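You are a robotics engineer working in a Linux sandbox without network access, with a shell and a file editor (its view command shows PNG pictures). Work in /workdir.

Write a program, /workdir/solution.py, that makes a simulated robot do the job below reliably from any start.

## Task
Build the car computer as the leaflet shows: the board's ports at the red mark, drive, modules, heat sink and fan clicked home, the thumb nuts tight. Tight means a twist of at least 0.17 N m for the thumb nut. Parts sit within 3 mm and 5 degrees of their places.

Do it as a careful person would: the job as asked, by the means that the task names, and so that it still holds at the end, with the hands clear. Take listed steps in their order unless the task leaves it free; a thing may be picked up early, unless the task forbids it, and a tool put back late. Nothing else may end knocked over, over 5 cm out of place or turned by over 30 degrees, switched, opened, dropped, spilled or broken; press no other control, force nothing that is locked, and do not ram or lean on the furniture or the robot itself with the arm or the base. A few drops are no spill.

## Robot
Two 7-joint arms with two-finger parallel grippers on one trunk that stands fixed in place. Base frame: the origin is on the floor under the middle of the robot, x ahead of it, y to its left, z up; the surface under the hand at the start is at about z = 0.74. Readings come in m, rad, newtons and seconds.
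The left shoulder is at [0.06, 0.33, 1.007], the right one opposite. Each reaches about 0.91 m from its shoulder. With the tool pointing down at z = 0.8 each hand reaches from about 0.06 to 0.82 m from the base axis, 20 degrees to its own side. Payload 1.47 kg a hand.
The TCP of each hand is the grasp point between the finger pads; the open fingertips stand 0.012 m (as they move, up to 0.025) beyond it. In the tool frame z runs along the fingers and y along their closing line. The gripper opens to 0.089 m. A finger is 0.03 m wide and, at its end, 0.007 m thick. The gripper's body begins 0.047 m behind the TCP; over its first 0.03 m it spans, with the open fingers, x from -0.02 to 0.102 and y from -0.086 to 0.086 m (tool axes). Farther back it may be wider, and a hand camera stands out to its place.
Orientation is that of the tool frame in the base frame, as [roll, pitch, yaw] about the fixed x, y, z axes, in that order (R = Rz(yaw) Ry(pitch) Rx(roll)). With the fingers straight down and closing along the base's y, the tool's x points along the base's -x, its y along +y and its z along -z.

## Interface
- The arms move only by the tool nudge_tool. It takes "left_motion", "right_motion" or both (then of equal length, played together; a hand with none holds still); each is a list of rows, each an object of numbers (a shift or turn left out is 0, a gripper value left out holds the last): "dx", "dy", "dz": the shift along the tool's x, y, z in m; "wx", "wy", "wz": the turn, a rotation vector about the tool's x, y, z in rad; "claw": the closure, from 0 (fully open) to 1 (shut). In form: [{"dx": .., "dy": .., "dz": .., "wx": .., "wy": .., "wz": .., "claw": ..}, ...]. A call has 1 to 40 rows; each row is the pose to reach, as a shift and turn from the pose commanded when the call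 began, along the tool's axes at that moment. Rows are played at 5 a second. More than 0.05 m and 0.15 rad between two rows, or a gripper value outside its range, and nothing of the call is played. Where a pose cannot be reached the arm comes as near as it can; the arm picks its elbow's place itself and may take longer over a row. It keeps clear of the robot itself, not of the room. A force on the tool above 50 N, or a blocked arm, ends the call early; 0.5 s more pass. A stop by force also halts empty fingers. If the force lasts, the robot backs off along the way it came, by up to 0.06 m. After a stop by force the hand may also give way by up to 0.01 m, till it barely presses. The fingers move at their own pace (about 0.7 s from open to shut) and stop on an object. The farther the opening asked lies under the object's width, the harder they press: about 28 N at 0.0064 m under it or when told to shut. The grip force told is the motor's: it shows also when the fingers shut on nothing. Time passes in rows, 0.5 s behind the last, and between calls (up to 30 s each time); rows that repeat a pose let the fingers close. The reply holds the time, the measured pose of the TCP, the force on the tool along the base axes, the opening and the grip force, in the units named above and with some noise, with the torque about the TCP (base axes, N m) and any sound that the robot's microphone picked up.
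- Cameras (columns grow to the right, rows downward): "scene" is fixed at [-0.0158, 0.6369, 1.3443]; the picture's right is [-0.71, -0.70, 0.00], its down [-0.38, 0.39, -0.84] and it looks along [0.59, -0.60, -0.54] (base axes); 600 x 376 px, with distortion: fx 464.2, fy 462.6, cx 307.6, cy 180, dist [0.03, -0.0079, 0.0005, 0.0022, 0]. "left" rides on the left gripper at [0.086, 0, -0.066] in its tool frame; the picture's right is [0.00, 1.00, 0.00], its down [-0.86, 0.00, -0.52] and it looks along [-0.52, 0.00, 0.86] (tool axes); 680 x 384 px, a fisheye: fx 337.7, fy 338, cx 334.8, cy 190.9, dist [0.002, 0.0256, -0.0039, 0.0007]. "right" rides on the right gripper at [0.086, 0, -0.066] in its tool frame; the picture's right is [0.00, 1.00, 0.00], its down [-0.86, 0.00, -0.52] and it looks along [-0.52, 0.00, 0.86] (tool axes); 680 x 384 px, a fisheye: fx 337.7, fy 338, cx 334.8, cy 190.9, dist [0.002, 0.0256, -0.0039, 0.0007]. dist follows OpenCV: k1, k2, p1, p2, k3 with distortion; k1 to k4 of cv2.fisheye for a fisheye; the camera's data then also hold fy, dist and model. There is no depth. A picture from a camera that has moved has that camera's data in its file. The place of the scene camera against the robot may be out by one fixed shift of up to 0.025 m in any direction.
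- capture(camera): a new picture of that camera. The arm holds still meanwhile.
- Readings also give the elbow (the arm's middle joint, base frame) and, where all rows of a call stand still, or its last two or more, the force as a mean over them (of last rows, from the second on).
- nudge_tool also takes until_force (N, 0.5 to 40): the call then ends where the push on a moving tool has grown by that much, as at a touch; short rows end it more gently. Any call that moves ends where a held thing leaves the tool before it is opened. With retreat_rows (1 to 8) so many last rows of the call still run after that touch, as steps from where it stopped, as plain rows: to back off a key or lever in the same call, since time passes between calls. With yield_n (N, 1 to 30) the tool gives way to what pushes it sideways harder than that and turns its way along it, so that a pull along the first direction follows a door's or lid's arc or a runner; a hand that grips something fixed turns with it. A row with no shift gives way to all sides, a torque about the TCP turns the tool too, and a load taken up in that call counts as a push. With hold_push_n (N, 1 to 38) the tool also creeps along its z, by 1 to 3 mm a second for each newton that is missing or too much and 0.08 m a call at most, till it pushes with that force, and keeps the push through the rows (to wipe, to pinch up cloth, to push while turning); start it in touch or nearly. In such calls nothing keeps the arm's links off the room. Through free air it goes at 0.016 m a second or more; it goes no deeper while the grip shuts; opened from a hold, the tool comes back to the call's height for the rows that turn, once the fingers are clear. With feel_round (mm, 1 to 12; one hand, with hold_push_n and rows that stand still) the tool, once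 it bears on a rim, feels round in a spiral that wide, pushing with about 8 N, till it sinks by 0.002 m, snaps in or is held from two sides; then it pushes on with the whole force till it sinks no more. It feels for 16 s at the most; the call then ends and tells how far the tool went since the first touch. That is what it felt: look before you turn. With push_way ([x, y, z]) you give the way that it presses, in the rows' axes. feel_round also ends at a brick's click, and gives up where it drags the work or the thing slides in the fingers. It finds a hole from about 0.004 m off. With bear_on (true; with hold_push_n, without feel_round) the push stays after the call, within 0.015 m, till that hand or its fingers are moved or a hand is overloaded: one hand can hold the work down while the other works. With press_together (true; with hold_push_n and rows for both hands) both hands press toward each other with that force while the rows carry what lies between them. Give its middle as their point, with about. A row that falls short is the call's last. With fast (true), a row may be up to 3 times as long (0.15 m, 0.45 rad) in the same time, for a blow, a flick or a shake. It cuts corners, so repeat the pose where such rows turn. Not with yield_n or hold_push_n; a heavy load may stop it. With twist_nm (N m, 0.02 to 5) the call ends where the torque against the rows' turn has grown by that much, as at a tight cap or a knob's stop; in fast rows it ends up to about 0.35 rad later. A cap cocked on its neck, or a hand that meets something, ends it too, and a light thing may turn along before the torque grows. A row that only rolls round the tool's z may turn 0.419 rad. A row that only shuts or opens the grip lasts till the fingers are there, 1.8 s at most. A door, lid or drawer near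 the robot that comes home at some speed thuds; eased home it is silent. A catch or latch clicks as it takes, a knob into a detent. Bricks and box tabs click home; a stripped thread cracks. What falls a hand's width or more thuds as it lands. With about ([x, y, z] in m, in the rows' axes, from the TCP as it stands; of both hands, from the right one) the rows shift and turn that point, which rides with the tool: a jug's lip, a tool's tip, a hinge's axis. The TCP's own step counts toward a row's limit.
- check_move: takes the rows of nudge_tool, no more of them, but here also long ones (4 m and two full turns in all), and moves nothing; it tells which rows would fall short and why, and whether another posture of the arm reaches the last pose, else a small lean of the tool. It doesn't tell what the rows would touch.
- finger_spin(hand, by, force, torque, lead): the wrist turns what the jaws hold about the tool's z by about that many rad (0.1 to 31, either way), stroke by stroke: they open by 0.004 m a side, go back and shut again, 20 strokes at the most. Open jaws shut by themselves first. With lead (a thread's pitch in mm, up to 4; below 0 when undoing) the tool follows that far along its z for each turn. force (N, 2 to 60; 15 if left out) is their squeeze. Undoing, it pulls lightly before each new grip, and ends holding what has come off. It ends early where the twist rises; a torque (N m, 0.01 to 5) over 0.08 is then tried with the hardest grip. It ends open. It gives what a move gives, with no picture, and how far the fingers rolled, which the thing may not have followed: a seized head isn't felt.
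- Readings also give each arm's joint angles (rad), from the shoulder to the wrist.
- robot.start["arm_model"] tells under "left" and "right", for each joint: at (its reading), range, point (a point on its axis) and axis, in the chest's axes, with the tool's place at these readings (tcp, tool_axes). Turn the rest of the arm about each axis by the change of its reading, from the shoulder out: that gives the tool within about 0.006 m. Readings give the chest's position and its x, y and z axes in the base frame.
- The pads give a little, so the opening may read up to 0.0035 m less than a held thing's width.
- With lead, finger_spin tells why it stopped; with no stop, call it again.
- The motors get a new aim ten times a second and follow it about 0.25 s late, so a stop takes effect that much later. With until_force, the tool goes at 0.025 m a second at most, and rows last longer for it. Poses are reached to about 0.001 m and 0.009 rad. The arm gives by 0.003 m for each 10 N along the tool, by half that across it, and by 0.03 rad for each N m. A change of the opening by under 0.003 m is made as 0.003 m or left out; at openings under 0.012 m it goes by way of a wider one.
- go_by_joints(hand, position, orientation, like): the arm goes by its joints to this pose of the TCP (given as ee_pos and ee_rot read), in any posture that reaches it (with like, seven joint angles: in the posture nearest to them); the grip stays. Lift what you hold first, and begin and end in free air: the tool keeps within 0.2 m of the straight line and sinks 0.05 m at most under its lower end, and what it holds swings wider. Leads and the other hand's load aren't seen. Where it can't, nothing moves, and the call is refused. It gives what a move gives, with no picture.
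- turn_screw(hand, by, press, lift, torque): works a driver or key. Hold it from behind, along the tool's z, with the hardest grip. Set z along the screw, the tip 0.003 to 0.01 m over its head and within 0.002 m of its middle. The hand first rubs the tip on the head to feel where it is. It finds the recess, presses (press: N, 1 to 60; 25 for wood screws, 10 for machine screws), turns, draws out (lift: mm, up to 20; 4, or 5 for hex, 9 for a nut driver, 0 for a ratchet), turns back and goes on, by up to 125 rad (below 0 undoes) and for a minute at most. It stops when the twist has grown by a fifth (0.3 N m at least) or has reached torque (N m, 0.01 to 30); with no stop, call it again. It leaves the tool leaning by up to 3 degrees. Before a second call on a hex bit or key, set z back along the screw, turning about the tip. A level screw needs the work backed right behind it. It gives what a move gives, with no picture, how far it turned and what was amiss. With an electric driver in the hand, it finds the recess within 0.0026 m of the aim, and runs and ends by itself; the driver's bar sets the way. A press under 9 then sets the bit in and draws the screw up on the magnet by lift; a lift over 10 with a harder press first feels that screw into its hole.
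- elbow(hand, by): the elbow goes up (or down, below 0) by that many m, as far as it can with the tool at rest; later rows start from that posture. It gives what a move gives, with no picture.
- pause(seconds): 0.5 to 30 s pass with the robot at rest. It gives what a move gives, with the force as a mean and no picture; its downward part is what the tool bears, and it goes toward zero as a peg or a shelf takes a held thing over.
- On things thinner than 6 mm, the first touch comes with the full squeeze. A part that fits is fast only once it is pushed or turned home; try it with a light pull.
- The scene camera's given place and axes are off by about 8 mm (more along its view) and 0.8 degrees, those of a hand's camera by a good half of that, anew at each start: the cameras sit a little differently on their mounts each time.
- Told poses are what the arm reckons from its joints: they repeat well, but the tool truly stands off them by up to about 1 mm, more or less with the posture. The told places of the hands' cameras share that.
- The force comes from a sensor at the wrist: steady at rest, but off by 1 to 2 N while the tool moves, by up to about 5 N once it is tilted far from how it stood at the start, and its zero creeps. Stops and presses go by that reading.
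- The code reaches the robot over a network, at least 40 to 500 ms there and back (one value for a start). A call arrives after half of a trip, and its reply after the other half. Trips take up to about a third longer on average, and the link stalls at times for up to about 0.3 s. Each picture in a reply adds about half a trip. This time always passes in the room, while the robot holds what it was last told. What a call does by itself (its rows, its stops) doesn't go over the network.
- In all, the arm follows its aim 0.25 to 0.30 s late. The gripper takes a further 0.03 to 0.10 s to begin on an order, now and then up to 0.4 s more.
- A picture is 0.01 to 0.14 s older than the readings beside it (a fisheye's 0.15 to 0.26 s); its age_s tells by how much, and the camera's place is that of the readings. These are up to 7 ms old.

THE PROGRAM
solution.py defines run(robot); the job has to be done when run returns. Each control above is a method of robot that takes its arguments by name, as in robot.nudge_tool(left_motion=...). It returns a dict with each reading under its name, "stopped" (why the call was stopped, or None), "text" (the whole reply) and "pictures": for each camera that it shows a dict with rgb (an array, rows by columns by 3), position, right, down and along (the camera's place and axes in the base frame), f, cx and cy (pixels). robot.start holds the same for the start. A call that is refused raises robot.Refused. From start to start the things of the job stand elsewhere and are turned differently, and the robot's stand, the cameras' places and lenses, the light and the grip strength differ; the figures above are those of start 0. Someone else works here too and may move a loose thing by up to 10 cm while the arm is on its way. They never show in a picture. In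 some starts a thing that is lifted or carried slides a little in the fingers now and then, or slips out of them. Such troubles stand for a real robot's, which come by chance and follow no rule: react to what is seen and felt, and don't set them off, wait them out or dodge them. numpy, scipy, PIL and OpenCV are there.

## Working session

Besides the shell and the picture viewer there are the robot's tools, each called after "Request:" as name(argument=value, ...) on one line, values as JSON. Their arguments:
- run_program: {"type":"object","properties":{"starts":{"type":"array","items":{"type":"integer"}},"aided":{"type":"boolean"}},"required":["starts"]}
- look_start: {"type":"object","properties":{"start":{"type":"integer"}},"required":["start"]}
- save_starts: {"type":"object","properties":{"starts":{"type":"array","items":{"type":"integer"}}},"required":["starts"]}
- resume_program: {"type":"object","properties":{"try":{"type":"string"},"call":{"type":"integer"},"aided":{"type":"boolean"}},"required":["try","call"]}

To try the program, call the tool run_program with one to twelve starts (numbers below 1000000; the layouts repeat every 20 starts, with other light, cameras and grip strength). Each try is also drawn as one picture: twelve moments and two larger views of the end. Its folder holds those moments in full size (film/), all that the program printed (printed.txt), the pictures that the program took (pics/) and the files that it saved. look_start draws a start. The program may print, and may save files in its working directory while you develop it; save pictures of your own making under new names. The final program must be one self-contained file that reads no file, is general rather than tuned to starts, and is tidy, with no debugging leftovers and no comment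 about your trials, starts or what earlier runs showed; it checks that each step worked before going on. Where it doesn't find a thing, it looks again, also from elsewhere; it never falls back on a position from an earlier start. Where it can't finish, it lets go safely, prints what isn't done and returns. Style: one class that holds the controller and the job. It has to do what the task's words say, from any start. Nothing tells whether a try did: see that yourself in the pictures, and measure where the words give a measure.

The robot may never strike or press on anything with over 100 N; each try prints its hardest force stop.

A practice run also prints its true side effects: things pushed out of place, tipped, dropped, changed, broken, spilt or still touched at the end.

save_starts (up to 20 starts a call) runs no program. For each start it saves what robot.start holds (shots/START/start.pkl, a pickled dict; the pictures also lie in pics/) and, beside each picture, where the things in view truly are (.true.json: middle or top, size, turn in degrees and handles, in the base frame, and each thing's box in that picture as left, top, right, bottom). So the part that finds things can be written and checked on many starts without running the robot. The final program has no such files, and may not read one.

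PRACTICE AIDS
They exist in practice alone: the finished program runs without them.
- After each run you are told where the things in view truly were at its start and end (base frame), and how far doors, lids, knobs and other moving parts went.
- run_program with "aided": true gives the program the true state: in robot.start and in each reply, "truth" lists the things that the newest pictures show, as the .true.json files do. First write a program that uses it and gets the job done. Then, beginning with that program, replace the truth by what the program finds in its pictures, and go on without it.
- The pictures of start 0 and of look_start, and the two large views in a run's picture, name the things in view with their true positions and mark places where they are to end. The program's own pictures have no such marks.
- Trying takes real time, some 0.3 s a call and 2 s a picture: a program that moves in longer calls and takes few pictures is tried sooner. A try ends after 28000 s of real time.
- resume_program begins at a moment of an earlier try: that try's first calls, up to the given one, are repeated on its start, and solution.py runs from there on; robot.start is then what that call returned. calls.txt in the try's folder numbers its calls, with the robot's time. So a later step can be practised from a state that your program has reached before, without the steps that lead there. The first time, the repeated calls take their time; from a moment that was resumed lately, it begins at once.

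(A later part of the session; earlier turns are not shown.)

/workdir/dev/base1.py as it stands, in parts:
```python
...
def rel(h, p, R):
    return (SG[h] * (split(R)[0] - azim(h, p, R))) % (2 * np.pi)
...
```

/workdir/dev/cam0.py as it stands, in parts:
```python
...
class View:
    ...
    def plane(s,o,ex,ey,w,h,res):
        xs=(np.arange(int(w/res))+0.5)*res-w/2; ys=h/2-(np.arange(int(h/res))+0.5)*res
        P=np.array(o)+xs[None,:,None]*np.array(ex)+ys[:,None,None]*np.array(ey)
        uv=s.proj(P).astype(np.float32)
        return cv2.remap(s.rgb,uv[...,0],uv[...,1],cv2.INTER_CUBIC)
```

```bash
cd /workdir; mkdir -p src; cat > src/a_head.py <<'EOF'
"""Build the small car computer: drive, board, modules, heat sink, fan, spacers, cover and thumb nuts.

Every part is found by fitting its shape to pictures of the hand cameras, which are calibrated first
on the chassis and on the fingers. A part is measured again in the fingers, against the place where it
goes, before it is set in, and each step is checked by feel and by sight.
Poses are 4 x 4 matrices in the base frame, in metres; shapes are written in millimetres.
"""
import itertools
from types import SimpleNamespace

import cv2
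import numpy as np
from scipy.spatial.transform import Rotation

MM = 0.001
HANDS = ("left", "right")
UP = np.array([0.0, 0.0, 1.0])
FULL_OPENING = 0.0888


# ---------------------------------------------------------------- poses

def pose(place=(0, 0, 0), turn=(0, 0, 0)):
    """Pose from a place and a rotation vector or matrix."""
    result = np.eye(4)
    result[:3, :3] = turn if np.ndim(turn) == 2 else cv2.Rodrigues(np.asarray(turn, float))[0]
    result[:3, 3] = place
    return result


def shift(x=0.0, y=0.0, z=0.0):
    return pose((x, y, z))


def spin(x=0.0, y=0.0, z=0.0):
    return pose(turn=(x, y, z))


def invert(a):
    return pose(-a[:3, :3].T @ a[:3, 3], a[:3, :3].T)


def carry(a, points):
    return np.asarray(points) @ a[:3, :3].T + a[:3, 3]


def twist(a):
    """A pose as six numbers: its shift and its rotation vector."""
    return np.r_[a[:3, 3], Rotation.from_matrix(a[:3, :3]).as_rotvec()]


def unit(v):
    return v / (np.linalg.norm(v, axis=-1, keepdims=True) + 1e-12)


def swing(a, b):
    """The shortest rotation that takes direction a to direction b."""
    axis = np.cross(a, b)
    angle = np.arctan2(np.linalg.norm(axis), np.dot(a, b))
    return pose(turn=angle * (unit(axis) if np.linalg.norm(axis) > 1e-9 else np.array([1.0, 0, 0])))


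def heading(a):
    return np.arctan2(a[1, 0], a[0, 0])


def tilt(a):
    return np.arccos(np.clip(a[2, 2], -1, 1))


def fingers_down(yaw=0.0, lean=0.0):
    """Tool orientation; at yaw 0 the camera looks along x, and lean swings the fingertips that way."""
    return spin(z=yaw) @ spin(y=np.pi - lean)


def tip_length(opening):
    """How far the fingertips stand beyond the TCP."""
    return np.sqrt(0.055 ** 2 - (opening / 2 - 0.009) ** 2) - 0.030


# ---------------------------------------------------------------- arms

def make_arm(model, chest):
    points = np.array(model["point"]) + chest
    axes = unit(np.array(model["axis"]))
    tool = pose(np.array(model["tcp"]) + chest, np.array(model["tool_axes"]).T)
    return SimpleNamespace(rest=np.array(model["at"]), limits=np.array(model["range"]), points=points,
                           axes=axes, tool=tool, shoulder=points[0], side=-np.sign(axes[0, 2]))


def forward(arm, joints):
    """The tool's pose, and a point and the direction of each joint's axis."""
    chain, points, axes = np.eye(4), np.zeros((7, 3)), np.zeros((7, 3))
    for k in range(7):
        points[k], axes[k] = carry(chain, arm.points[k]), chain[:3, :3] @ arm.axes[k]
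        turn = cv2.Rodrigues(arm.axes[k] * (joints[k] - arm.rest[k]))[0]
        chain = chain @ pose(arm.points[k] - turn @ arm.points[k], turn)
    return chain @ arm.tool, points, axes


def spare_reach(arm, tool):
    """By how much the arm is short of being stretched at this pose."""
    along = tool[:3, 2]
    wrist = tool[:3, 3] - 0.247 * along - arm.shoulder
    axial = wrist @ along
    return 0.649 - np.hypot(axial, np.linalg.norm(wrist - axial * along) - 0.076)


def posture(arm, tool):
    """Joint angles for a pose with the elbow up and room to the joints' limits, or None."""
    if spare_reach(arm, tool) < 0.002:
        return None
    wrist = tool[:3, 3] - 0.247 * tool[:3, 2] - arm.shoulder
    bearing = np.arctan2(wrist[1], wrist[0])
    upright = swing(tool[:3, 2], -UP) @ tool @ spin(y=np.pi)
    roll = (arm.side * (heading(upright) - bearing)) % (2 * np.pi) - np.pi
    lean = np.arcsin(tool[:2, 2] @ [np.cos(bearing), np.sin(bearing)])
    joints = np.array([-arm.side * bearing, 0.3, 0.0, 1.8, 0.0, 1.04 - lean, roll])
    ease = np.array([0.0, 0.0, 1.0, 0.0, 0.5, 0.0, 0.0])
    low, high = arm.limits[:, 0] + 0.12, arm.limits[:, 1] - 0.12
    weight = np.array([300, 300, 300, 100, 100, 100])
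    for _ in range(40):
        now, points, axes = forward(arm, joints)
        miss = np.r_[tool[:3, 3] - now[:3, 3], twist(tool @ invert(now))[3:]]
        slope = np.r_[np.cross(axes, now[:3, 3] - points).T, axes.T] * weight[:, None]
        excess = np.clip(joints, low, high) - joints
        stiff = 100.0 * (excess != 0)
        step = np.linalg.solve(slope.T @ slope + np.diag(ease + stiff + 0.3),
                               slope.T @ (miss * weight) - ease * joints + stiff * excess)
        joints = joints + step * min(1.0, 0.4 / (np.abs(step).max() + 1e-9))
        if np.abs(step).max() < 2e-3:
            break
    reached = np.abs(miss[:3]).max() < 0.001 and np.abs(miss[3:]).max() < 0.005
    return joints if reached and np.abs(excess).max() < 0.04 and abs(joints[2]) < 0.9 else None


# ---------------------------------------------------------------- cameras

def to_pixels(view, points):
    """Pixels of points given in the camera's frame (fisheye model)."""
    radius = np.hypot(points[..., 0], points[..., 1]) + 1e-9
    angle = np.minimum(np.arctan2(radius, points[..., 2]), 1.6)
    a2, k = angle * angle, view.dist
    bent = angle * (1 + a2 * (k[0] + a2 * (k[1] + a2 * (k[2] + a2 * k[3]))))
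    return points[..., :2] * (bent / radius)[..., None] * view.focal + view.centre


def to_rays(view, pixels):
    """Unit rays in the camera's frame."""
    flat = (np.asarray(pixels, float) - view.centre) / view.focal
    bent = np.hypot(flat[..., 0], flat[..., 1]) + 1e-9
    angle, k = bent, view.dist
    for _ in range(6):
        a2 = angle * angle
        angle = bent / (1 + a2 * (k[0] + a2 * (k[1] + a2 * (k[2] + a2 * k[3]))))
    return np.concatenate([flat * (np.sin(angle) / bent)[..., None], np.cos(angle)[..., None]], -1)


def camera_of(view):
    return view.tool @ view.eye.mount


def project(view, points):
    return to_pixels(view, carry(invert(camera_of(view)), points))


def on_level(view, pixels, height):
    """Where the rays of these pixels meet a level plane."""
    camera = camera_of(view)
    rays = to_rays(view, pixels) @ camera[:3, :3].T
    return camera[:3, 3] + rays * ((height - camera[2, 3]) / np.minimum(rays[..., 2], -0.05))[..., None]


def sample(image, pixels):
    """Bilinear samples of an image; zero outside it."""
    flat = np.asarray(pixels, np.float32).reshape(-1, 2)
    count = len(flat)
    grid = np.resize(flat, (count // 1024 + 1, 1024, 2)) if count else np.zeros((1, 1, 2), np.float32)
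    values = cv2.remap(image, grid, None, cv2.INTER_LINEAR)
    return values.reshape(-1, *image.shape[2:])[:count].reshape(*np.shape(pixels)[:-1], *image.shape[2:])
EOF
cat > dev/collect.py <<'EOF'

import pickle, time
def run(robot):
    last = robot.start; log = []
    arms = {h: make_arm(last['arm_model'][h], np.array(last['chest position'])) for h in HANDS}
    def tool(h): return pose(last[h+'_ee_pos'], Rotation.from_euler('xyz', last[h+'_ee_rot']).as_matrix())
    def go(h, T):
        nonlocal last
        q = posture(arms[h], T)
        if q is None: return False
        try:
            last = robot.go_by_joints(hand=h, position=T[:3,3].tolist(), orientation=Rotation.from_matrix(T[:3,:3]).as_euler('xyz').tolist(), like=q.tolist())
        except robot.Refused as e:
            print('refused', h, str(e)[:100]); return False
        if last['stopped']: print(last['stopped'])
        return True
    def shot(h, tag, claw=None):
        nonlocal last
        last = robot.nudge_tool(**{h+'_motion': [{} if claw is None else {'claw': claw}]})
        r = robot.capture(camera=h)
        log.append(dict(hand=h, tag=tag, pic=r['pictures'][h], tool=tool(h), opening=last[h+'_gripper_width'], truth=r.get('truth')))
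    def look(h, P, dist, yaw, lean, tag, zmin=0.87, claw=None):
        for dy in (0, 0.4, -0.4):
          for dl in (0, 0.25, -0.25):
            R = fingers_down(yaw+dy, lean+dl); d = dist
            while True:
                T = shift(*(np.array(P) - R[:3,:3] @ (np.array([0.086,0,-0.066]) + d*np.array([-0.5186,0,0.855])))) @ R
                if T[2,3] >= zmin: break
                d += 0.005
            if go(h, T): return shot(h, tag, claw)
        print('skip', tag)
    TT = {}
    for t in last['truth']: TT.setdefault(t['name'], []).append(np.array(t['centre']))
    go('right', shift(0.45,-0.28,1.0) @ fingers_down(-0.3))
    x0 = TT['memory module'][0][0] - 0.07
    c = TT['computer chassis'][0]*[1,1,0] + [0,0,0.765]
    for h, s, y0 in (('left', 1, 0.33), ('right', -1, -0.2)):
        look(h, [x0, y0, 0.75], 0.33, 0.3*s, -0.25, 'survey', claw=1.0)
        look(h, [x0, y0+0.03*s, 0.75], 0.33, s*4.7, -0.25, 'survey')
        look(h, [x0-0.04, y0, 0.75], 0.33, s*3.14, -0.25, 'survey')
        for k, (y, pt) in enumerate(((4.7, 0.15), (3.14, -0.25), (1.57, -0.1), (0.0, 0.2))):
            look(h, c, 0.2, y*s, pt, 'chassis', 0.885, claw=(0.0,0.25,0.5,0.75)[k])
        if h == 'left':
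            for n, ys in (('main board', (0.5, 4.7)), ('power module', (3.9, 2.3)), ('heat sink', (3.0, 0.8))):
                for y in ys: look(h, TT[n][0], 0.16, y, 0.0, n, claw=0.2)
            go(h, shift(0.40,0.38,1.0) @ fingers_down(0.8))
        else:
            for P, ys in ((TT['clear cover'][0], (0.3, 1.9)), (np.mean(TT['thumb nut'],0), (2.5, 0.6))):
                for y in ys: look(h, P, 0.17, -y, 0.0, 'close', claw=0.5)
    pickle.dump(log, open('log.pkl', 'wb'))
EOF
cat src/a_head.py dev/collect.py > solution.py
python3 - <<'EOF'
import sys,pickle,time; sys.path.insert(0,'src')
from a_head import *
np.set_printoptions(precision=2,suppress=True,linewidth=150)
d=pickle.load(open('shots/5/start.pkl','rb'))
for h in HANDS:
    a=make_arm(d['arm_model'][h],np.array(d['chest position'])); t=time.time()
    for y,l,x in((0,0,.55),(0.5,0,.55),(-.5,0,.55),(3,0,.7),(0,.8,.55),(1.57,.8,.55),(3.14,-.8,.55),(3.14,.8,.45),(1,-.8,.5),(0,.8,.7),(4,.8,.6)):
        T=shift(x,0.15*a.side,.85)@fingers_down(y,l); print(h,y,l,x,round(spare_reach(a,T),3),posture(a,T))
    print(time.time()-t)
EOF
```

```text
left 0 0 0.55 0.194 [ 0.35  0.31  0.    1.99  0.    0.83 -2.79]
left 0.5 0 0.55 0.194 [ 0.35  0.31  0.    1.99  0.    0.83 -2.29]
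left -0.5 0 0.55 0.194 [ 0.52  0.32 -0.18  1.99  0.08  0.84  2.94]
left 3 0 0.7 0.053 [ 0.27  0.8  -0.    1.22 -0.    1.13  0.13]
left 0 0.8 0.55 0.346 [ 0.29  0.17  0.05  2.33 -2.04  0.28 -0.85]
left 1.57 0.8 0.55 0.11 [ 0.73  0.67 -0.14  1.56 -0.55  1.45 -0.75]
left 3.14 -0.8 0.55 0.346 [ 0.29  0.17  0.05  2.33 -2.05  0.28  2.3 ]
left 3.14 0.8 0.45 0.105 [0.27 0.64 0.04 1.55 0.2  1.72 0.26]
left 1 -0.8 0.5 0.182 [-0.02  0.45  0.12  1.9   0.67  1.29 -2.41]
left 0 0.8 0.7 0.207 [ 0.85  0.65 -0.54  2.04  0.26 -0.2  -2.89]
left 4 0.8 0.6 0.059 [-0.03  0.86  0.16  1.24  0.51  1.57  0.82]
0.02144145965576172
right 0 0 0.55 0.194 [ 0.35  0.31 -0.    1.99 -0.    0.83 -2.79]
right 0.5 0 0.55 0.194 [ 0.52  0.32 -0.18  1.99  0.07  0.84  2.94]
right -0.5 0 0.55 0.194 [ 0.35  0.31 -0.    1.99 -0.    0.83 -2.29]
right 3 0 0.7 0.053 [ 0.27  0.8  -0.    1.22 -0.    1.13  0.42]
right 0 0.8 0.55 0.346 [ 0.29  0.17  0.05  2.33 -2.04  0.28 -0.85]
right 1.57 0.8 0.55 0.235 [-0.06  0.35  0.15  2.09  1.01  0.93  0.93]
right 3.14 -0.8 0.55 0.346 [ 0.29  0.17  0.05  2.33 -2.04  0.28  2.3 ]
right 3.14 0.8 0.45 0.106 [0.27 0.64 0.04 1.56 0.2  1.72 0.26]
right 1 -0.8 0.5 0.075 [ 0.61  0.76 -0.07  1.36 -0.28  1.75  2.73]
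right 0 0.8 0.7 0.208 [ 0.85  0.64 -0.54  2.04  0.26 -0.2  -2.89]
right 4 0.8 0.6 -0.024 None
0.017080068588256836
```

Request:
run_program(starts=[1,3,10,13], aided=true)

```text
start 1: the program ran to its end; ended at 100 s after 74 calls; force stops 0; side effects: none; picture: runs/006_start1/film.png
truly, at the start (base frame, m): computer chassis middle [0.562, 0.027, 0.784], turned 175.0 degrees; main board middle [0.696, 0.349, 0.766], turned 112.0 degrees; clear cover middle [0.635, -0.225, 0.768], turned -90.0 degrees; red spacer middle [0.527, -0.118, 0.769], turned 170.0 degrees; red spacer middle [0.537, -0.207, 0.769], turned 77.0 degrees; red spacer middle [0.53, -0.251, 0.769], turned -90.0 degrees; red spacer middle [0.411, -0.261, 0.746], turned -89.0 degrees; disk drive middle [0.513, 0.398, 0.753], turned -98.0 degrees; heat sink middle [0.515, 0.283, 0.757], turned 57.0 degrees; cooling fan middle [0.49, 0.222, 0.754], turned -98.0 degrees; memory module middle [0.64, 0.217, 0.763], turned -98.0 degrees; power module middle [0.563, 0.222, 0.764], turned -98.0 degrees; thumb nut middle [0.452, -0.107, 0.751], turned 133.0 degrees; thumb nut middle [0.483, -0.212, 0.755], turned 88.0 degrees; thumb nut middle [0.393, -0.303, 0.747], turned 156.0 degrees; thumb nut middle [0.531, -0.327, 0.755], turned -3.0 degrees
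truly, at the end (base frame, m): computer chassis middle [0.562, 0.027, 0.784], turned 175.0 degrees; main board middle [0.696, 0.349, 0.766], turned 112.0 degrees; clear cover middle [0.635, -0.225, 0.768], turned -90.0 degrees; red spacer middle [0.527, -0.118, 0.769], turned 170.0 degrees; red spacer middle [0.537, -0.207, 0.769], turned 77.0 degrees; red spacer middle [0.53, -0.251, 0.769], turned -90.0 degrees; red spacer middle [0.411, -0.261, 0.746], turned -89.0 degrees; disk drive middle [0.513, 0.398, 0.753], turned -98.0 degrees; heat sink middle [0.515, 0.283, 0.757], turned 57.0 degrees; cooling fan middle [0.49, 0.222, 0.754], turned -98.0 degrees; memory module middle [0.64, 0.217, 0.763], turned -98.0 degrees; power module middle [0.563, 0.222, 0.764], turned -98.0 degrees; thumb nut middle [0.452, -0.107, 0.751], turned 133.0 degrees; thumb nut middle [0.483, -0.212, 0.755], turned 88.0 degrees; thumb nut middle [0.393, -0.303, 0.747], turned 156.0 degrees; thumb nut middle [0.531, -0.327, 0.755], turned -3.0 degrees

start 3: the program ran to its end; ended at 99 s after 74 calls; force stops 0; side effects: none; picture: runs/006_start3/film.png
truly, at the start (base frame, m): computer chassis middle [0.65, 0.045, 0.784], turned 9.0 degrees; main board middle [0.732, 0.382, 0.766], turned -83.0 degrees; clear cover middle [0.709, -0.133, 0.767], turned -3.0 degrees; red spacer middle [0.581, -0.104, 0.769], turned -90.0 degrees; red spacer middle [0.581, -0.156, 0.769], turned -90.0 degrees; red spacer middle [0.57, -0.196, 0.769], turned 146.0 degrees; red spacer middle [0.473, -0.187, 0.761], turned -100.0 degrees; disk drive middle [0.555, 0.457, 0.753], turned 149.0 degrees; heat sink middle [0.555, 0.328, 0.757], turned -84.0 degrees; cooling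 fan middle [0.563, 0.249, 0.754], turned -84.0 degrees; memory module middle [0.71, 0.278, 0.763], turned -84.0 degrees; power module middle [0.608, 0.31, 0.753], turned -108.0 degrees; thumb nut middle [0.521, -0.09, 0.755], turned 25.0 degrees; thumb nut middle [0.523, -0.156, 0.755], turned -90.0 degrees; thumb nut middle [0.541, -0.26, 0.755], turned -104.0 degrees; thumb nut middle [0.448, -0.298, 0.747], turned 115.0 degrees
truly, at the end (base frame, m): computer chassis middle [0.65, 0.045, 0.784], turned 9.0 degrees; main board middle [0.732, 0.382, 0.766], turned -83.0 degrees; clear cover middle [0.709, -0.133, 0.767], turned -3.0 degrees; red spacer middle [0.581, -0.104, 0.769], turned -90.0 degrees; red spacer middle [0.581, -0.156, 0.769], turned -90.0 degrees; red spacer middle [0.57, -0.196, 0.769], turned 146.0 degrees; red spacer middle [0.473, -0.187, 0.761], turned -100.0 degrees; disk drive middle [0.555, 0.457, 0.753], turned 149.0 degrees; heat sink middle [0.555, 0.328, 0.757], turned -84.0 degrees; cooling fan middle [0.563, 0.249, 0.754], turned -84.0 degrees; memory module middle [0.71, 0.278, 0.763], turned -84.0 degrees; power module middle [0.608, 0.31, 0.753], turned -108.0 degrees; thumb nut middle [0.521, -0.09, 0.755], turned 25.0 degrees; thumb nut middle [0.523, -0.156, 0.755], turned -90.0 degrees; thumb nut middle [0.541, -0.26, 0.755], turned -104.0 degrees; thumb nut middle [0.448, -0.298, 0.747], turned 115.0 degrees

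start 10: the program ran to its end; ended at 114 s after 74 calls; force stops 0; side effects: none; picture: runs/006_start10/film.png
truly, at the start (base frame, m): computer chassis middle [0.482, 0.092, 0.784], turned -169.0 degrees; main board middle [0.622, 0.419, 0.768], turned -114.0 degrees; clear cover middle [0.607, -0.098, 0.764], turned -6.0 degrees; red spacer middle [0.464, -0.042, 0.746], turned 3.0 degrees; red spacer middle [0.479, -0.125, 0.769], turned -42.0 degrees; red spacer middle [0.483, -0.199, 0.769], turned -88.0 degrees; red spacer middle [0.463, -0.277, 0.769], turned 58.0 degrees; disk drive middle [0.475, 0.423, 0.753], turned -40.0 degrees; heat sink middle [0.45, 0.34, 0.757], turned -90.0 degrees; cooling fan middle [0.473, 0.262, 0.754], turned -144.0 degrees; memory module middle [0.6, 0.275, 0.763], turned -90.0 degrees; power module middle [0.523, 0.27, 0.764], turned -90.0 degrees; thumb nut middle [0.38, -0.077, 0.751], turned -115.0 degrees; thumb nut middle [0.423, -0.149, 0.755], turned -88.0 degrees; thumb nut middle [0.385, -0.208, 0.75], turned -14.0 degrees; thumb nut middle [0.345, -0.266, 0.747], turned -97.0 degrees
truly, at the end (base frame, m): computer chassis middle [0.482, 0.092, 0.784], turned -169.0 degrees; main board middle [0.622, 0.419, 0.768], turned -114.0 degrees; clear cover middle [0.607, -0.098, 0.764], turned -6.0 degrees; red spacer middle [0.464, -0.042, 0.746], turned 3.0 degrees; red spacer middle [0.479, -0.125, 0.769], turned -42.0 degrees; red spacer middle [0.483, -0.199, 0.769], turned -88.0 degrees; red spacer middle [0.463, -0.277, 0.769], turned 58.0 degrees; disk drive middle [0.475, 0.423, 0.753], turned -40.0 degrees; heat sink middle [0.45, 0.34, 0.757], turned -90.0 degrees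; cooling fan middle [0.473, 0.262, 0.754], turned -144.0 degrees; memory module middle [0.6, 0.275, 0.763], turned -90.0 degrees; power module middle [0.523, 0.27, 0.764], turned -90.0 degrees; thumb nut middle [0.38, -0.077, 0.751], turned -115.0 degrees; thumb nut middle [0.423, -0.149, 0.755], turned -88.0 degrees; thumb nut middle [0.385, -0.208, 0.75], turned -14.0 degrees; thumb nut middle [0.345, -0.266, 0.747], turned -97.0 degrees

start 13: the program ran to its end; ended at 112 s after 74 calls; force stops 0; side effects: none; picture: runs/006_start13/film.png
truly, at the start (base frame, m): computer chassis middle [0.505, 0.039, 0.784], turned -168.0 degrees; main board middle [0.592, 0.355, 0.766], turned -35.0 degrees; clear cover middle [0.622, -0.218, 0.768], turned -86.0 degrees; red spacer middle [0.575, -0.121, 0.769], turned 166.0 degrees; red spacer middle [0.526, -0.206, 0.769], turned 77.0 degrees; red spacer middle [0.514, -0.237, 0.769], turned 54.0 degrees; red spacer middle [0.456, -0.28, 0.769], turned -138.0 degrees; disk drive middle [0.443, 0.38, 0.753], turned -91.0 degrees; heat sink middle [0.44, 0.282, 0.757], turned -91.0 degrees; cooling fan middle [0.467, 0.203, 0.754], turned -160.0 degrees; memory module middle [0.589, 0.214, 0.763], turned -91.0 degrees; power module middle [0.512, 0.21, 0.764], turned -91.0 degrees; thumb nut middle [0.401, -0.117, 0.755], turned 38.0 degrees; thumb nut middle [0.376, -0.187, 0.752], turned 90.0 degrees; thumb nut middle [0.344, -0.237, 0.747], turned 66.0 degrees; thumb nut middle [0.333, -0.356, 0.747], turned -42.0 degrees
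truly, at the end (base frame, m): computer chassis middle [0.505, 0.039, 0.784], turned -168.0 degrees; main board middle [0.592, 0.355, 0.766], turned -35.0 degrees; clear cover middle [0.622, -0.218, 0.768], turned -86.0 degrees; red spacer middle [0.575, -0.121, 0.769], turned 166.0 degrees; red spacer middle [0.526, -0.206, 0.769], turned 77.0 degrees; red spacer middle [0.456, -0.28, 0.769], turned -138.0 degrees; disk drive middle [0.443, 0.38, 0.753], turned -91.0 degrees; heat sink middle [0.44, 0.282, 0.757], turned -91.0 degrees; cooling fan middle [0.467, 0.203, 0.754], turned -160.0 degrees; memory module middle [0.589, 0.214, 0.763], turned -91.0 degrees; power module middle [0.512, 0.21, 0.764], turned -91.0 degrees; thumb nut middle [0.401, -0.117, 0.755], turned 38.0 degrees; thumb nut middle [0.376, -0.187, 0.752], turned 90.0 degrees; thumb nut middle [0.344, -0.237, 0.747], turned 66.0 degrees; thumb nut middle [0.333, -0.356, 0.747], turned -42.0 degrees; spacer board middle [0.52, -0.225, 0.748], turned -90.0 degrees
```

```bash
ls /workdir/runs
```

```text
002_start0
003_start0
004_start5
005_start9
006_start1
006_start10
006_start13
006_start3
```

```bash
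cd /workdir
python3 - <<'EOF'
import pickle,cv2,numpy as np
rows=[]
for n,idx in ((1,(0,14,23)),(3,(1,9,21)),(10,(13,10,22)),(13,(2,15,23))):
    L=pickle.load(open(f'runs/006_start{n}/log.pkl','rb'))
    rows.append(np.hstack([L[i]['pic']['rgb'][::-1,::-1,::-1] for i in idx]))
print([(i,l['hand'][0],l['tag']) for i,l in enumerate(L)])
cv2.imwrite('pics/m.png',np.vstack(rows))
EOF
```

```text
[(0, 'l', 'survey'), (1, 'l', 'survey'), (2, 'l', 'survey'), (3, 'l', 'chassis'), (4, 'l', 'chassis'), (5, 'l', 'chassis'), (6, 'l', 'chassis'), (7, 'l', 'main board'), (8, 'l', 'main board'), (9, 'l', 'power module'), (10, 'l', 'power module'), (11, 'l', 'heat sink'), (12, 'l', 'heat sink'), (13, 'r', 'survey'), (14, 'r', 'survey'), (15, 'r', 'survey'), (16, 'r', 'chassis'), (17, 'r', 'chassis'), (18, 'r', 'chassis'), (19, 'r', 'chassis'), (20, 'r', 'close'), (21, 'r', 'close'), (22, 'r', 'close'), (23, 'r', 'close')]
```

View /workdir/pics/m.png

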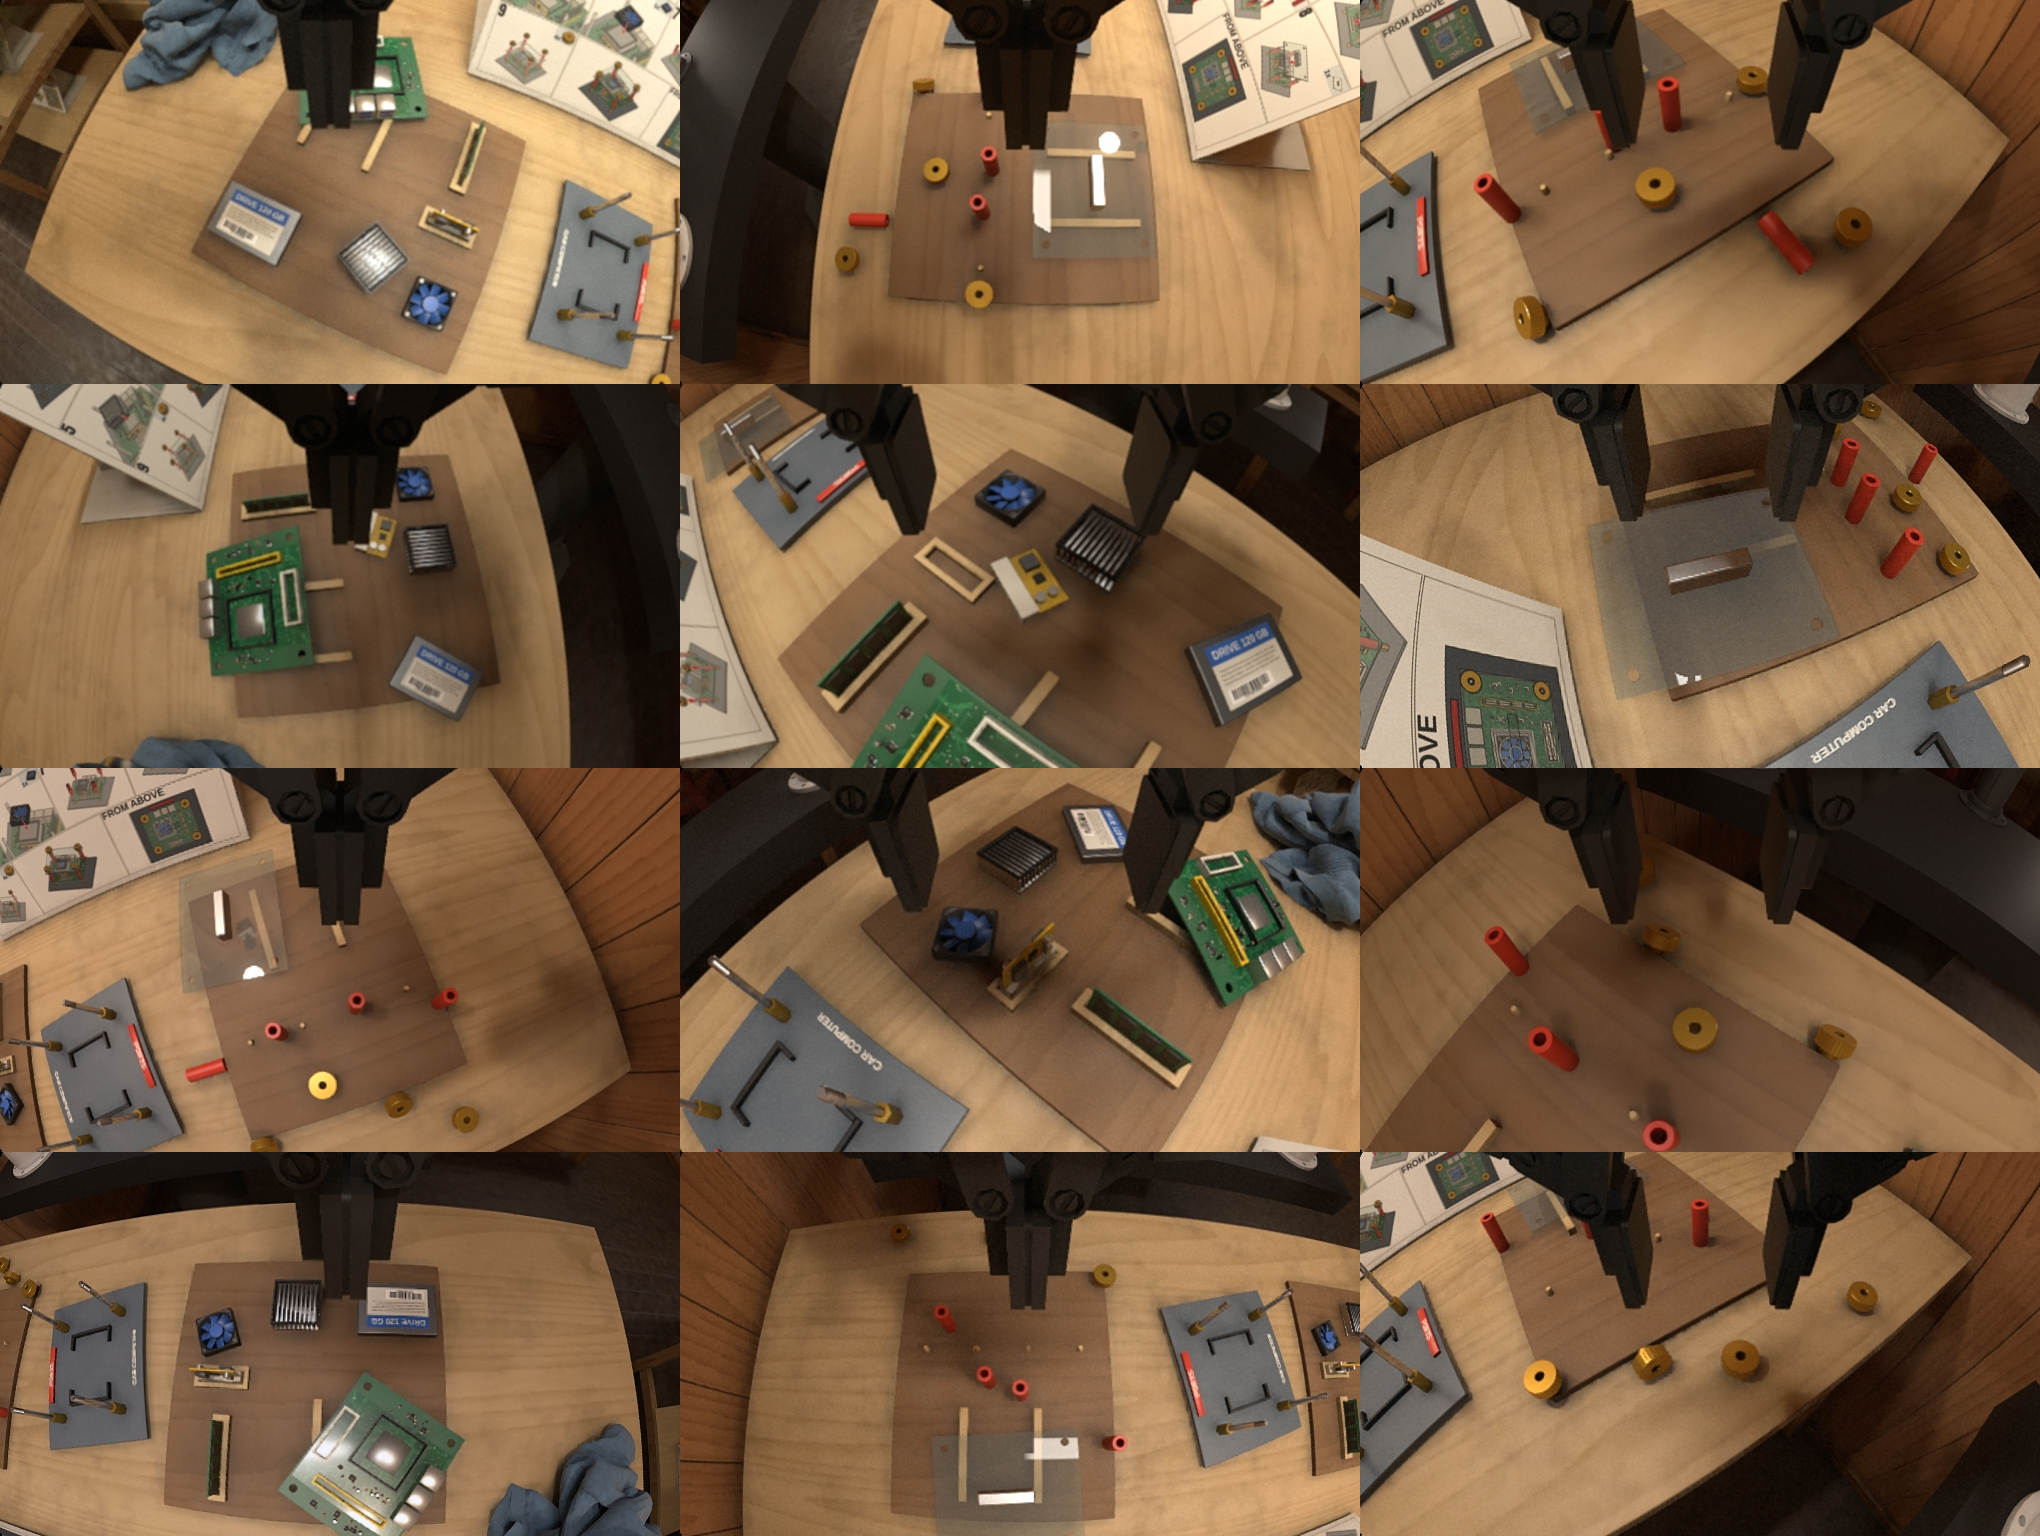

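```bash
cd /workdir; cat > src/b_shapes.py <<'EOF'


# ---------------------------------------------------------------- shapes

def box(colour, x0, x1, y0, y1, z0, z1):
    return [(colour, False, np.array([x0, y0, z0]) * MM, np.array([x1, y1, z1]) * MM)]


def rod(colour, x, y, radius, z0, z1):
    return [(colour, True, np.array([x - radius, y - radius, z0]) * MM, np.array([x + radius, y + radius, z1]) * MM)]


def frame(colour, x0, x1, y0, y1, z0, z1, wall):
    return (box(colour, x0, x1, y0, y0 + wall, z0, z1) + box(colour, x0, x1, y1 - wall, y1, z0, z1)
            + box(colour, x0, x0 + wall, y0, y1, z0, z1) + box(colour, x1 - wall, x1, y0, y1, z0, z1))


def both_ways(solids):
    """The solids together with their copies turned by half a turn."""
    flip = np.array([-1, -1, 1])
    return solids + [(colour, is_round, np.minimum(low * flip, high * flip), np.maximum(low * flip, high * flip))
                     for colour, is_round, low, high in solids]


def make_shape(solids, spacing=2.5):
    """A union of boxes and upright rods, with points along their edges and the two faces that meet there."""
    rows, eye = [], np.eye(3)
    for index, (colour, is_round, low, high) in enumerate(solids):
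        middle, half = (low + high) / 2, (high - low) / 2
        if colour is None:
            continue
        if is_round:
            for angle in np.arange(0, 2 * np.pi, min(0.4, spacing * MM / half[0])):
                out = np.array([np.cos(angle), np.sin(angle), 0.0])
                rows += [(index, *(middle + out * half[0] + s * half[2] * UP), *out, *(s * UP)) for s in (-1, 1)]
            for z in np.arange(low[2] + MM, high[2] - MM, spacing * MM):
                rows += [(index, middle[0], middle[1], z, 0, 0, 0, 0, 0, s) for s in (-1, 1)]
            continue
        for k in range(3):
            count = int((2 * half[k] - 1.5 * MM) / (spacing * MM) + 0.7)
            steps = ((np.arange(count) + 0.5) / max(count, 1) * 2 - 1) * (half[k] - 0.75 * MM)
            for a, b in itertools.product((eye[k - 1], -eye[k - 1]), (eye[k - 2], -eye[k - 2])):
                rows += [(index, *(middle + (a + b) * half + step * eye[k]), *a, *b) for step in steps]
    rows = np.array(rows).reshape(-1, 10)
    return SimpleNamespace(colours=np.array([s[0] or "" for s in solids]), round=np.array([s[1] for s in solids]),
                           low=np.array([s[2] for s in solids]), high=np.array([s[3] for s in solids]),
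                           owner=rows[:, 0].astype(int), points=rows[:, 1:4], face_a=rows[:, 4:7], face_b=rows[:, 7:])


def ray_depths(shape, origin, rays):
    """For each ray and solid, the distance at which the ray enters it, or infinity."""
    slow = 1 / np.where(np.abs(rays) < 1e-9, 1e-9, rays)[:, None, :]
    near, far = (shape.low - origin) * slow, (shape.high - origin) * slow
    near, far = np.minimum(near, far), np.maximum(near, far)
    enter = np.maximum(np.maximum(near[..., 0], near[..., 1]), near[..., 2])
    leave = np.minimum(np.minimum(far[..., 0], far[..., 1]), far[..., 2])
    if shape.round.any():
        low, high = shape.low[shape.round], shape.high[shape.round]
        offset = (low + high)[:, :2] / 2 - origin[:2]
        flat = np.sum(rays[:, :2] ** 2, 1, keepdims=True) + 1e-12
        along = rays[:, :2] @ offset.T / flat
        square = along ** 2 - (np.sum(offset ** 2, 1) - ((high - low)[:, 0] / 2) ** 2) / flat
        chord = np.sqrt(np.maximum(square, 0))
        enter[:, shape.round] = np.maximum(enter[:, shape.round], along - chord)
        leave[:, shape.round] = np.minimum(leave[:, shape.round], along + chord)
    return np.where((enter < leave) & (enter > 0), enter, np.inf)


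def clearance(shape, points):
    """Distance of each point from the shape; negative inside."""
    offset = np.abs(points[:, None, :] - (shape.low + shape.high) / 2)
    half = (shape.high - shape.low) / 2
    beyond = offset - half
    radial = np.hypot(offset[..., 0], offset[..., 1]) - half[:, 0]
    beyond[..., 0] = np.where(shape.round, radial, beyond[..., 0])
    beyond[..., 1] = np.where(shape.round, -1.0, beyond[..., 1])
    return (np.linalg.norm(np.maximum(beyond, 0), axis=2) + np.minimum(beyond.max(2), 0)).min(1)


def contour(shape, origin):
    """The outline of each solid as seen from a point: edge points, directions, outward normals and solids."""
    points, a, b = shape.points.copy(), shape.face_a.copy(), shape.face_b
    tangents = np.cross(a, b)
    flank = ~a.any(1)
    if flank.any():
        radius = (shape.high - shape.low)[shape.owner[flank], :1] / 2
        toward = (origin - points[flank]) * [1, 1, 0]
        ratio = np.minimum(radius / (np.linalg.norm(toward, axis=1, keepdims=True) + 1e-9), 1)
        a[flank] = unit(toward) * ratio + np.cross(b[flank], unit(toward)) * np.sqrt(1 - ratio ** 2)
        points[flank] += a[flank] * radius
        tangents[flank] = UP
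    sight = unit(origin - points)
    keep = np.where(flank, np.abs(sight[:, 2]) < 0.98, (np.sum(a * sight, 1) > 0) != (np.sum(b * sight, 1) > 0))
    keep &= np.abs(np.sum(tangents * sight, 1)) < 0.98
    outward = unit(np.cross(tangents, sight))
    outward *= np.sign(np.sum(outward * np.where(flank[:, None], a, a + b), 1))[:, None]
    return np.flatnonzero(keep), points[keep], tangents[keep], outward[keep]
EOF
cat > src/c_parts.py <<'EOF'


POSTS = [(x, y) for x in (-56, 56) for y in (-46, 46)]
SOLIDS = dict(
 chassis=box("grey", -90, 90, -75, 75, 4, 9) + box("red", -35, 35, 64, 72, 9, 13)
   + both_ways(box("black", 40, 42.5, -30.5, 30.5, 9, 15) + box("black", 25, 42.5, 28, 30.5, 9, 15) + box("black", 25, 42.5, -30.5, -28, 9, 15))
   + sum((rod("yellow", x, y, 4.8, 9, 26) + rod("metal", x, y, 3, 26, 87) for x, y in POSTS), []),
 board=box("green", -66, 66, -56, 56, 0, 2.4) + sum((rod("hole", x, y, 3.7, 2.4, 2.41) for x, y in POSTS), [])
   + sum((box("metal", x - 8.5, x + 8.5, 38, 54, 2.4, 18) for x in (-20, 1, 22)), [])
   + frame("black", -43.5, 8.5, -23, 29, 2.4, 6.5, 2) + box("metal", -32.5, -2.5, -12, 18, 2.4, 4)
   + frame("yellow", 34, 43, -39, 35, 2.4, 8, 2) + frame("white", -28.5, 21.5, -54, -38, 2.4, 8, 2),
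 drive=box("grey", -39, 39, -27, 27, 0, 9.5) + box("white", -31, 31, -21, 9, 9.5, 9.51) + box("blue", -31, 31, 9, 21, 9.5, 9.51),
 sink=box("metal", -22.5, 22.5, -22.5, 22.5, 0, 15) + frame("black", -23, 23, -23, 23, 15, 18, 2),
 fan=box("black", -20, 20, -20, 20, 0, 11.5),
 memory=box("green", -0.8, 0.8, -34, 34, 0, 30) + sum((box("black", -2, 2, y - 6, y + 6, 9, 25) for y in (-24, -8, 8, 24)), []),
 power=box("grey", -22, 22, -5, 5, 0, 10) + box("yellow", -22, 22, -0.8, 0.8, 10, 33) + both_ways(box("grey", -17.5, -6.5, -5, -0.8, 17, 28)),
 spacer=rod("red", 0, 0, 7, 0, 42) + rod("hole", 0, 0, 3.7, -0.01, 0) + rod("hole", 0, 0, 3.7, 42, 42.01),
 nut=rod("yellow", 0, 0, 12.3, 5, 15) + rod("yellow", 0, 0, 7, 0, 5) + rod("hole", 0, 0, 3, 15, 15.01),
 cover=box("glass", -68, 68, -58, 58, 0, 3) + box("metal", -22, 22, -5, 5, 3, 22) + sum((rod("hole", x, y, 3.7, 3, 3.01) for x, y in POSTS), []),
)
EOF
cat > dev/dims.py <<'EOF'
import sys,pickle,time
exec(''.join(open(f'src/{f}.py').read() for f in ('a_head','b_shapes','c_parts')))
np.set_printoptions(precision=2,suppress=True,linewidth=170)
NOM=pose([0.0864,0,-0.0664],[-0.426,-0.426,1.5284])
def mkview(pic,tool,eye,opening=0.089):
    im=pic['rgb'].astype(np.float32)
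    return SimpleNamespace(rgb=pic['rgb'],image=cv2.GaussianBlur(im,(0,0),0.6),tool=tool,eye=eye,opening=opening,focal=np.array([pic['f'],pic['fy']]),centre=np.array([pic['cx'],pic['cy']]),dist=np.array(pic['dist']))
def load5():
    L=pickle.load(open('runs/004_start5/log.pkl','rb')); C=pickle.load(open('dev/corr5.pkl','rb')); V=[]
    for l,c in zip(L,C):
        p=l['pic']; u,_,v=np.linalg.svd(np.c_[p['right'],p['down'],p['along']]); cam=pose(p['position'],u@v)@pose(c[:3],c[3:])
        r=l['read']; h=l['hand']; tool=pose(r[h+'_ee_pos'],Rotation.from_euler('xyz',r[h+'_ee_rot']).as_matrix())
        w=mkview(p,tool,SimpleNamespace(mount=invert(tool)@cam),r[h+'_gripper_width']); w.tag=l['tag']; w.hand=h; V.append(w)
    return V
def fmask(v):
    w=v.opening*500; t=tip_length(v.opening)*1e3
    return make_shape(both_ways(box(None,-18,18,w-2,w+16,t-50,t+2)+box(None,-18,18,w-8,w+50,t-90,t-36)))
def measure(shape,T,v,R,mask=True):
    cam=camera_of(v); rel=invert(T)@cam; o=rel[:3,3]
    idx,P,tg,out=contour(shape,o); d=np.linalg.norm(P-o,axis=1,keepdims=True)
    own=shape.owner[idx]
    di=ray_depths(shape,o,unit(P-out*0.00005-o)); ok=di.min(1)>di[np.arange(len(P)),own]-1e-4; ok&=np.isfinite(di.min(1))
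    do=ray_depths(shape,o,unit(P+out*d*0.002-o)); hit=do.argmin(1); ok&=~(np.isfinite(do.min(1))&((shape.colours[hit]==shape.colours[own])|(do.min(1)<d[:,0]-0.004)))
    if mask:
        Pt=carry(invert(v.tool)@T,P); ot=v.eye.mount[:3,3]; ok&=ray_depths(fmask(v),ot,unit(Pt-ot)).min(1)>d[:,0]
    W=invert(rel); uv=to_pixels(v,carry(W,P)); ok&=(uv>4).all(1)&(uv<[675,379]).all(1)
    idx,P,tg,out,uv=idx[ok],P[ok],tg[ok],out[ok],uv[ok]
    t2=unit(to_pixels(v,carry(W,P+tg*1e-4))-uv); n=t2[:,::-1]*[1,-1]; n*=np.sign(np.sum(n*(to_pixels(v,carry(W,P+out*1e-4))-uv),1))[:,None]
    G=np.stack([np.sum(n*(to_pixels(v,carry(W,P+e*1e-5))-uv),1)/1e-5 for e in np.eye(3)],1)
    s=np.arange(-R-1,R+1.01,0.5)
    pr=sample(v.image,uv[:,None,None]+n[:,None,None]*s[None,:,None,None]+t2[:,None,None]*np.array([-1.2,0,1.2])[None,None,:,None]).mean(2)
    g=np.linalg.norm(pr[:,2:]-pr[:,:-2],axis=2); s=s[1:-1]
    pk=(g[:,1:-1]>=g[:,2:])&(g[:,1:-1]>g[:,:-2]); sc=pk*g[:,1:-1]/(g[:,1:-1]+8)*np.exp(-0.5*(s[1:-1]/(R*0.6))**2); k=sc.argmax(1)+1; a=np.arange(len(k))
    off=s[k]+0.25*(g[a,k-1]-g[a,k+1])/np.minimum(g[a,k-1]-2*g[a,k]+g[a,k+1],-1e-6); w=np.clip((g[a,k]-3)/8,0,1)*(sc.max(1)>0)
    return SimpleNamespace(idx=idx,P=P,uv=uv,n=n,G=G,off=np.clip(off,-R-1,R+1),w=w,out=out)
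def fitdims(solids,T,Vs,freeze=(),iters=10,flat=True,sym=None):
    solids=[(c,r,l.copy(),h.copy()) for c,r,l,h in solids]; s0=np.array([np.r_[l,h] for _,_,l,h in solids])
    for it in range(iters):
        sh=make_shape(solids,1.5); R=(6,5,4,4,3,3,3,2,2,2,2,2,2,2)[it]; A=[];b=[];ws=[]; n=len(solids); M=[]
        for vi,v in enumerate(Vs):
            m=measure(sh,T,v,R); M.append(m); J=np.zeros((len(m.P),6+6*n+6*len(Vs))); J[:,:3]=m.G; J[:,3:6]=np.cross(m.P,m.G); J[:,6+6*n+6*vi:12+6*n+6*vi]=J[:,:6]
            own=sh.owner[m.idx]; lo,hi=sh.low[own],sh.high[own]; f=(m.P-lo)/np.maximum(hi-lo,1e-6)
            for k in range(3):
                J[np.arange(len(own)),6+6*own+k]=m.G[:,k]*(1-f[:,k]); J[np.arange(len(own)),9+6*own+k]=m.G[:,k]*f[:,k]
            A.append(J);b.append(m.off);ws.append(m.w)
        A=np.vstack(A);b=np.concatenate(b);w0=np.concatenate(ws); x=np.zeros(A.shape[1]); cur=np.array([np.r_[l,h] for _,_,l,h in solids])
        sd=np.full((n,6),0.001 if it>=2 else 1e-6)
        for i,k in freeze: sd[i,k]=1e-7
        pri=np.r_[[1e-2]*3,[1e-6 if flat else 1]*2,1,sd.ravel(),np.tile([1e-4]*3+[3e-4]*3,len(Vs))]; mu=np.r_[np.zeros(6),(s0-cur).ravel(),np.zeros(6*len(Vs))]
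        for _ in range(4):
            w=w0/(1+((A@x-b)/(R*0.25))**2); H=A.T@(A*w[:,None])+np.diag(1/pri**2); 
            for i,(c,r,l,h) in enumerate(solids):
                cs=[]
                if r: e=np.zeros(len(x)); e[6+6*i+np.array([0,3,1,4])]=[-1,1,1,-1]; cs.append(e)
                if h[2]-l[2]<1e-4: e=np.zeros(len(x)); e[6+6*i+np.array([2,5])]=[-1,1]; cs.append(e)
                for e in cs: H+=np.outer(e,e)*1e14
            x=np.linalg.solve(H,A.T@(w*b)+mu/pri**2)
        T=T@pose(x[:3],x[3:6]); cur=cur+x[6:6+6*n].reshape(n,6); solids=[(c,r,q[:3],q[3:]) for (c,r,_,_),q in zip(solids,cur)]
    print('pose',T[:3,3]*1e3,np.degrees(heading(T)).round(2),'rms',np.sqrt(np.average((A@x-b)**2,weights=w)).round(2))
    se=np.sqrt(np.diag(np.linalg.inv(H)))[6:6+6*n].reshape(n,6)
    for (c,r,l,h),e in zip(solids,se):
        v=np.c_[l,h].ravel()*1e3; e=np.c_[e[:3],e[3:]].ravel()
        print('  ',c,'rod' if r else 'box',' '.join(f'{a:.1f}'+('?' if q>4e-4 else '') for a,q in zip(v,e)))
    return T,solids,M
def overlay(v,m,size=(600,420)):
    c=(m.uv.min(0)+m.uv.max(0))/2; z=min(min(np.array(size)/(np.ptp(m.uv,axis=0)+16)),6); A=np.array([[-z,0,size[0]/2+z*c[0]],[0,-z,size[1]/2+z*c[1]]])
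    im=cv2.warpAffine((255*(v.rgb[...,::-1]/255.)**0.7).astype(np.uint8),A,size,flags=cv2.INTER_CUBIC)
    for p,o,w in zip(m.uv,m.off,m.w):
        q=A@np.r_[p,1]; cv2.circle(im,(int(q[0]*16),int(q[1]*16)),12,(255,255,0) if abs(o)<0.8 and w>0.3 else (255,0,255),-1,cv2.LINE_AA,4)
    return im
def grid(ims,cols,f='pics/m.png'):
    while len(ims)%cols: ims.append(np.zeros_like(ims[0]))
    cv2.imwrite(f,np.vstack([np.hstack(ims[i:i+cols]) for i in range(0,len(ims),cols)]))
EOF
python3 - <<'EOF'
exec(open('dev/dims.py').read())
V=load5(); out=[]
for name,tag,p,yaw,fr in (('chassis','chassis',(.532,.073,.741),78,[(0,5),(0,0),(0,3),(0,1),(0,4)]),('board','board',(.633,.391,.758),-94,[(0,5),(0,0),(0,3),(0,1),(0,4)])):
    Vs=[v for v in V if v.tag==tag]; T,s,M=fitdims(SOLIDS[name],shift(*p)@spin(z=np.radians(yaw)),Vs,fr,12)
    out+=[overlay(Vs[k],M[k],(900,600)) for k in (1,4)]
grid(out,2)
EOF
```

```text
pose [531.75  72.65 740.34] 77.97 rms 0.26
   grey box -90.0 90.0 -75.0 75.0 6.4 9.0
   red box -35.1 35.0 61.7 74.4 13.4 11.7
   black box 39.4 43.0 -30.8 31.0 10.0 15.5
   black box 24.1 42.9 27.5 30.9 10.0 15.5
   black box 24.0 43.0 -30.9 -27.4 10.1 15.5
   black box -43.1 -39.4 -30.8 30.7 10.0 15.3
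   black box -43.0 -24.1 -30.9 -27.4 9.9 15.5
   black box -42.9 -24.1 27.5 30.9 9.8 15.6
   yellow rod -61.7 -50.3 -51.6 -40.3 10.5 28.9
   metal rod -58.9 -53.2 -48.8 -43.0 26.0? 87.7
   yellow rod -61.4 -50.6 40.6 51.4 9.8 29.4
   metal rod -58.8 -53.1 43.1 48.9 26.0? 87.4
   yellow rod 50.4 61.6 -51.5 -40.3 10.4 29.2
   metal rod 53.0 58.7 -48.7 -43.0 26.0? 86.5
   yellow rod 50.2 61.5 40.3 51.6 10.4 29.2
   metal rod 53.0 58.7 43.1 48.9 26.0? 87.7
pose [632.91 389.94 757.56] -93.77 rms 0.34
   green box -66.0 66.0 -56.0 56.0 2.4 2.4
   hole rod -59.6 -52.3 -49.7 -42.4 2.3 2.3
   hole rod -59.6 -52.3 42.3 49.7 2.5 2.5
   hole rod 52.4 59.7 -49.7 -42.4 2.4 2.5
   hole rod 52.3 59.6 42.3 49.6 2.5 2.5
   metal box -28.8 -11.5 36.9 54.5 2.7 18.4
   metal box -8.7 9.4 37.0 54.5 2.3? 18.5
   metal box 10.9 29.1 38.3 54.8 2.5 18.0
   black box -43.7? 8.6? -22.0 -21.4 2.4? 4.9
   black box -44.0 8.0 27.2 28.7 2.9? 7.0
   black box -42.7 -42.7 -23.2 29.6 2.5? 6.2
   black box 6.4 6.6 -23.2 29.0? 1.4 7.0
   metal box -32.9 -3.0 -12.0 17.8 4.1 4.2
   yellow box 32.7 41.6 -37.2 -36.5 3.1? 8.6?
   yellow box 34.0? 42.6? 34.0 34.9 2.5? 7.6?
   yellow box 33.9 33.7 -39.4 35.9 2.4 8.8
   yellow box 40.9 40.7 -37.9 35.0 2.4 9.7
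   white box -29.7 20.2 -52.1 -51.8 3.1 9.2
   white box -29.9 20.2 -38.7 -38.6 2.8 8.4
   white box -28.4 -27.1 -52.8? -38.0 2.3? 7.7
   white box 19.9 20.1 -54.2 -36.5 3.0 9.3
```

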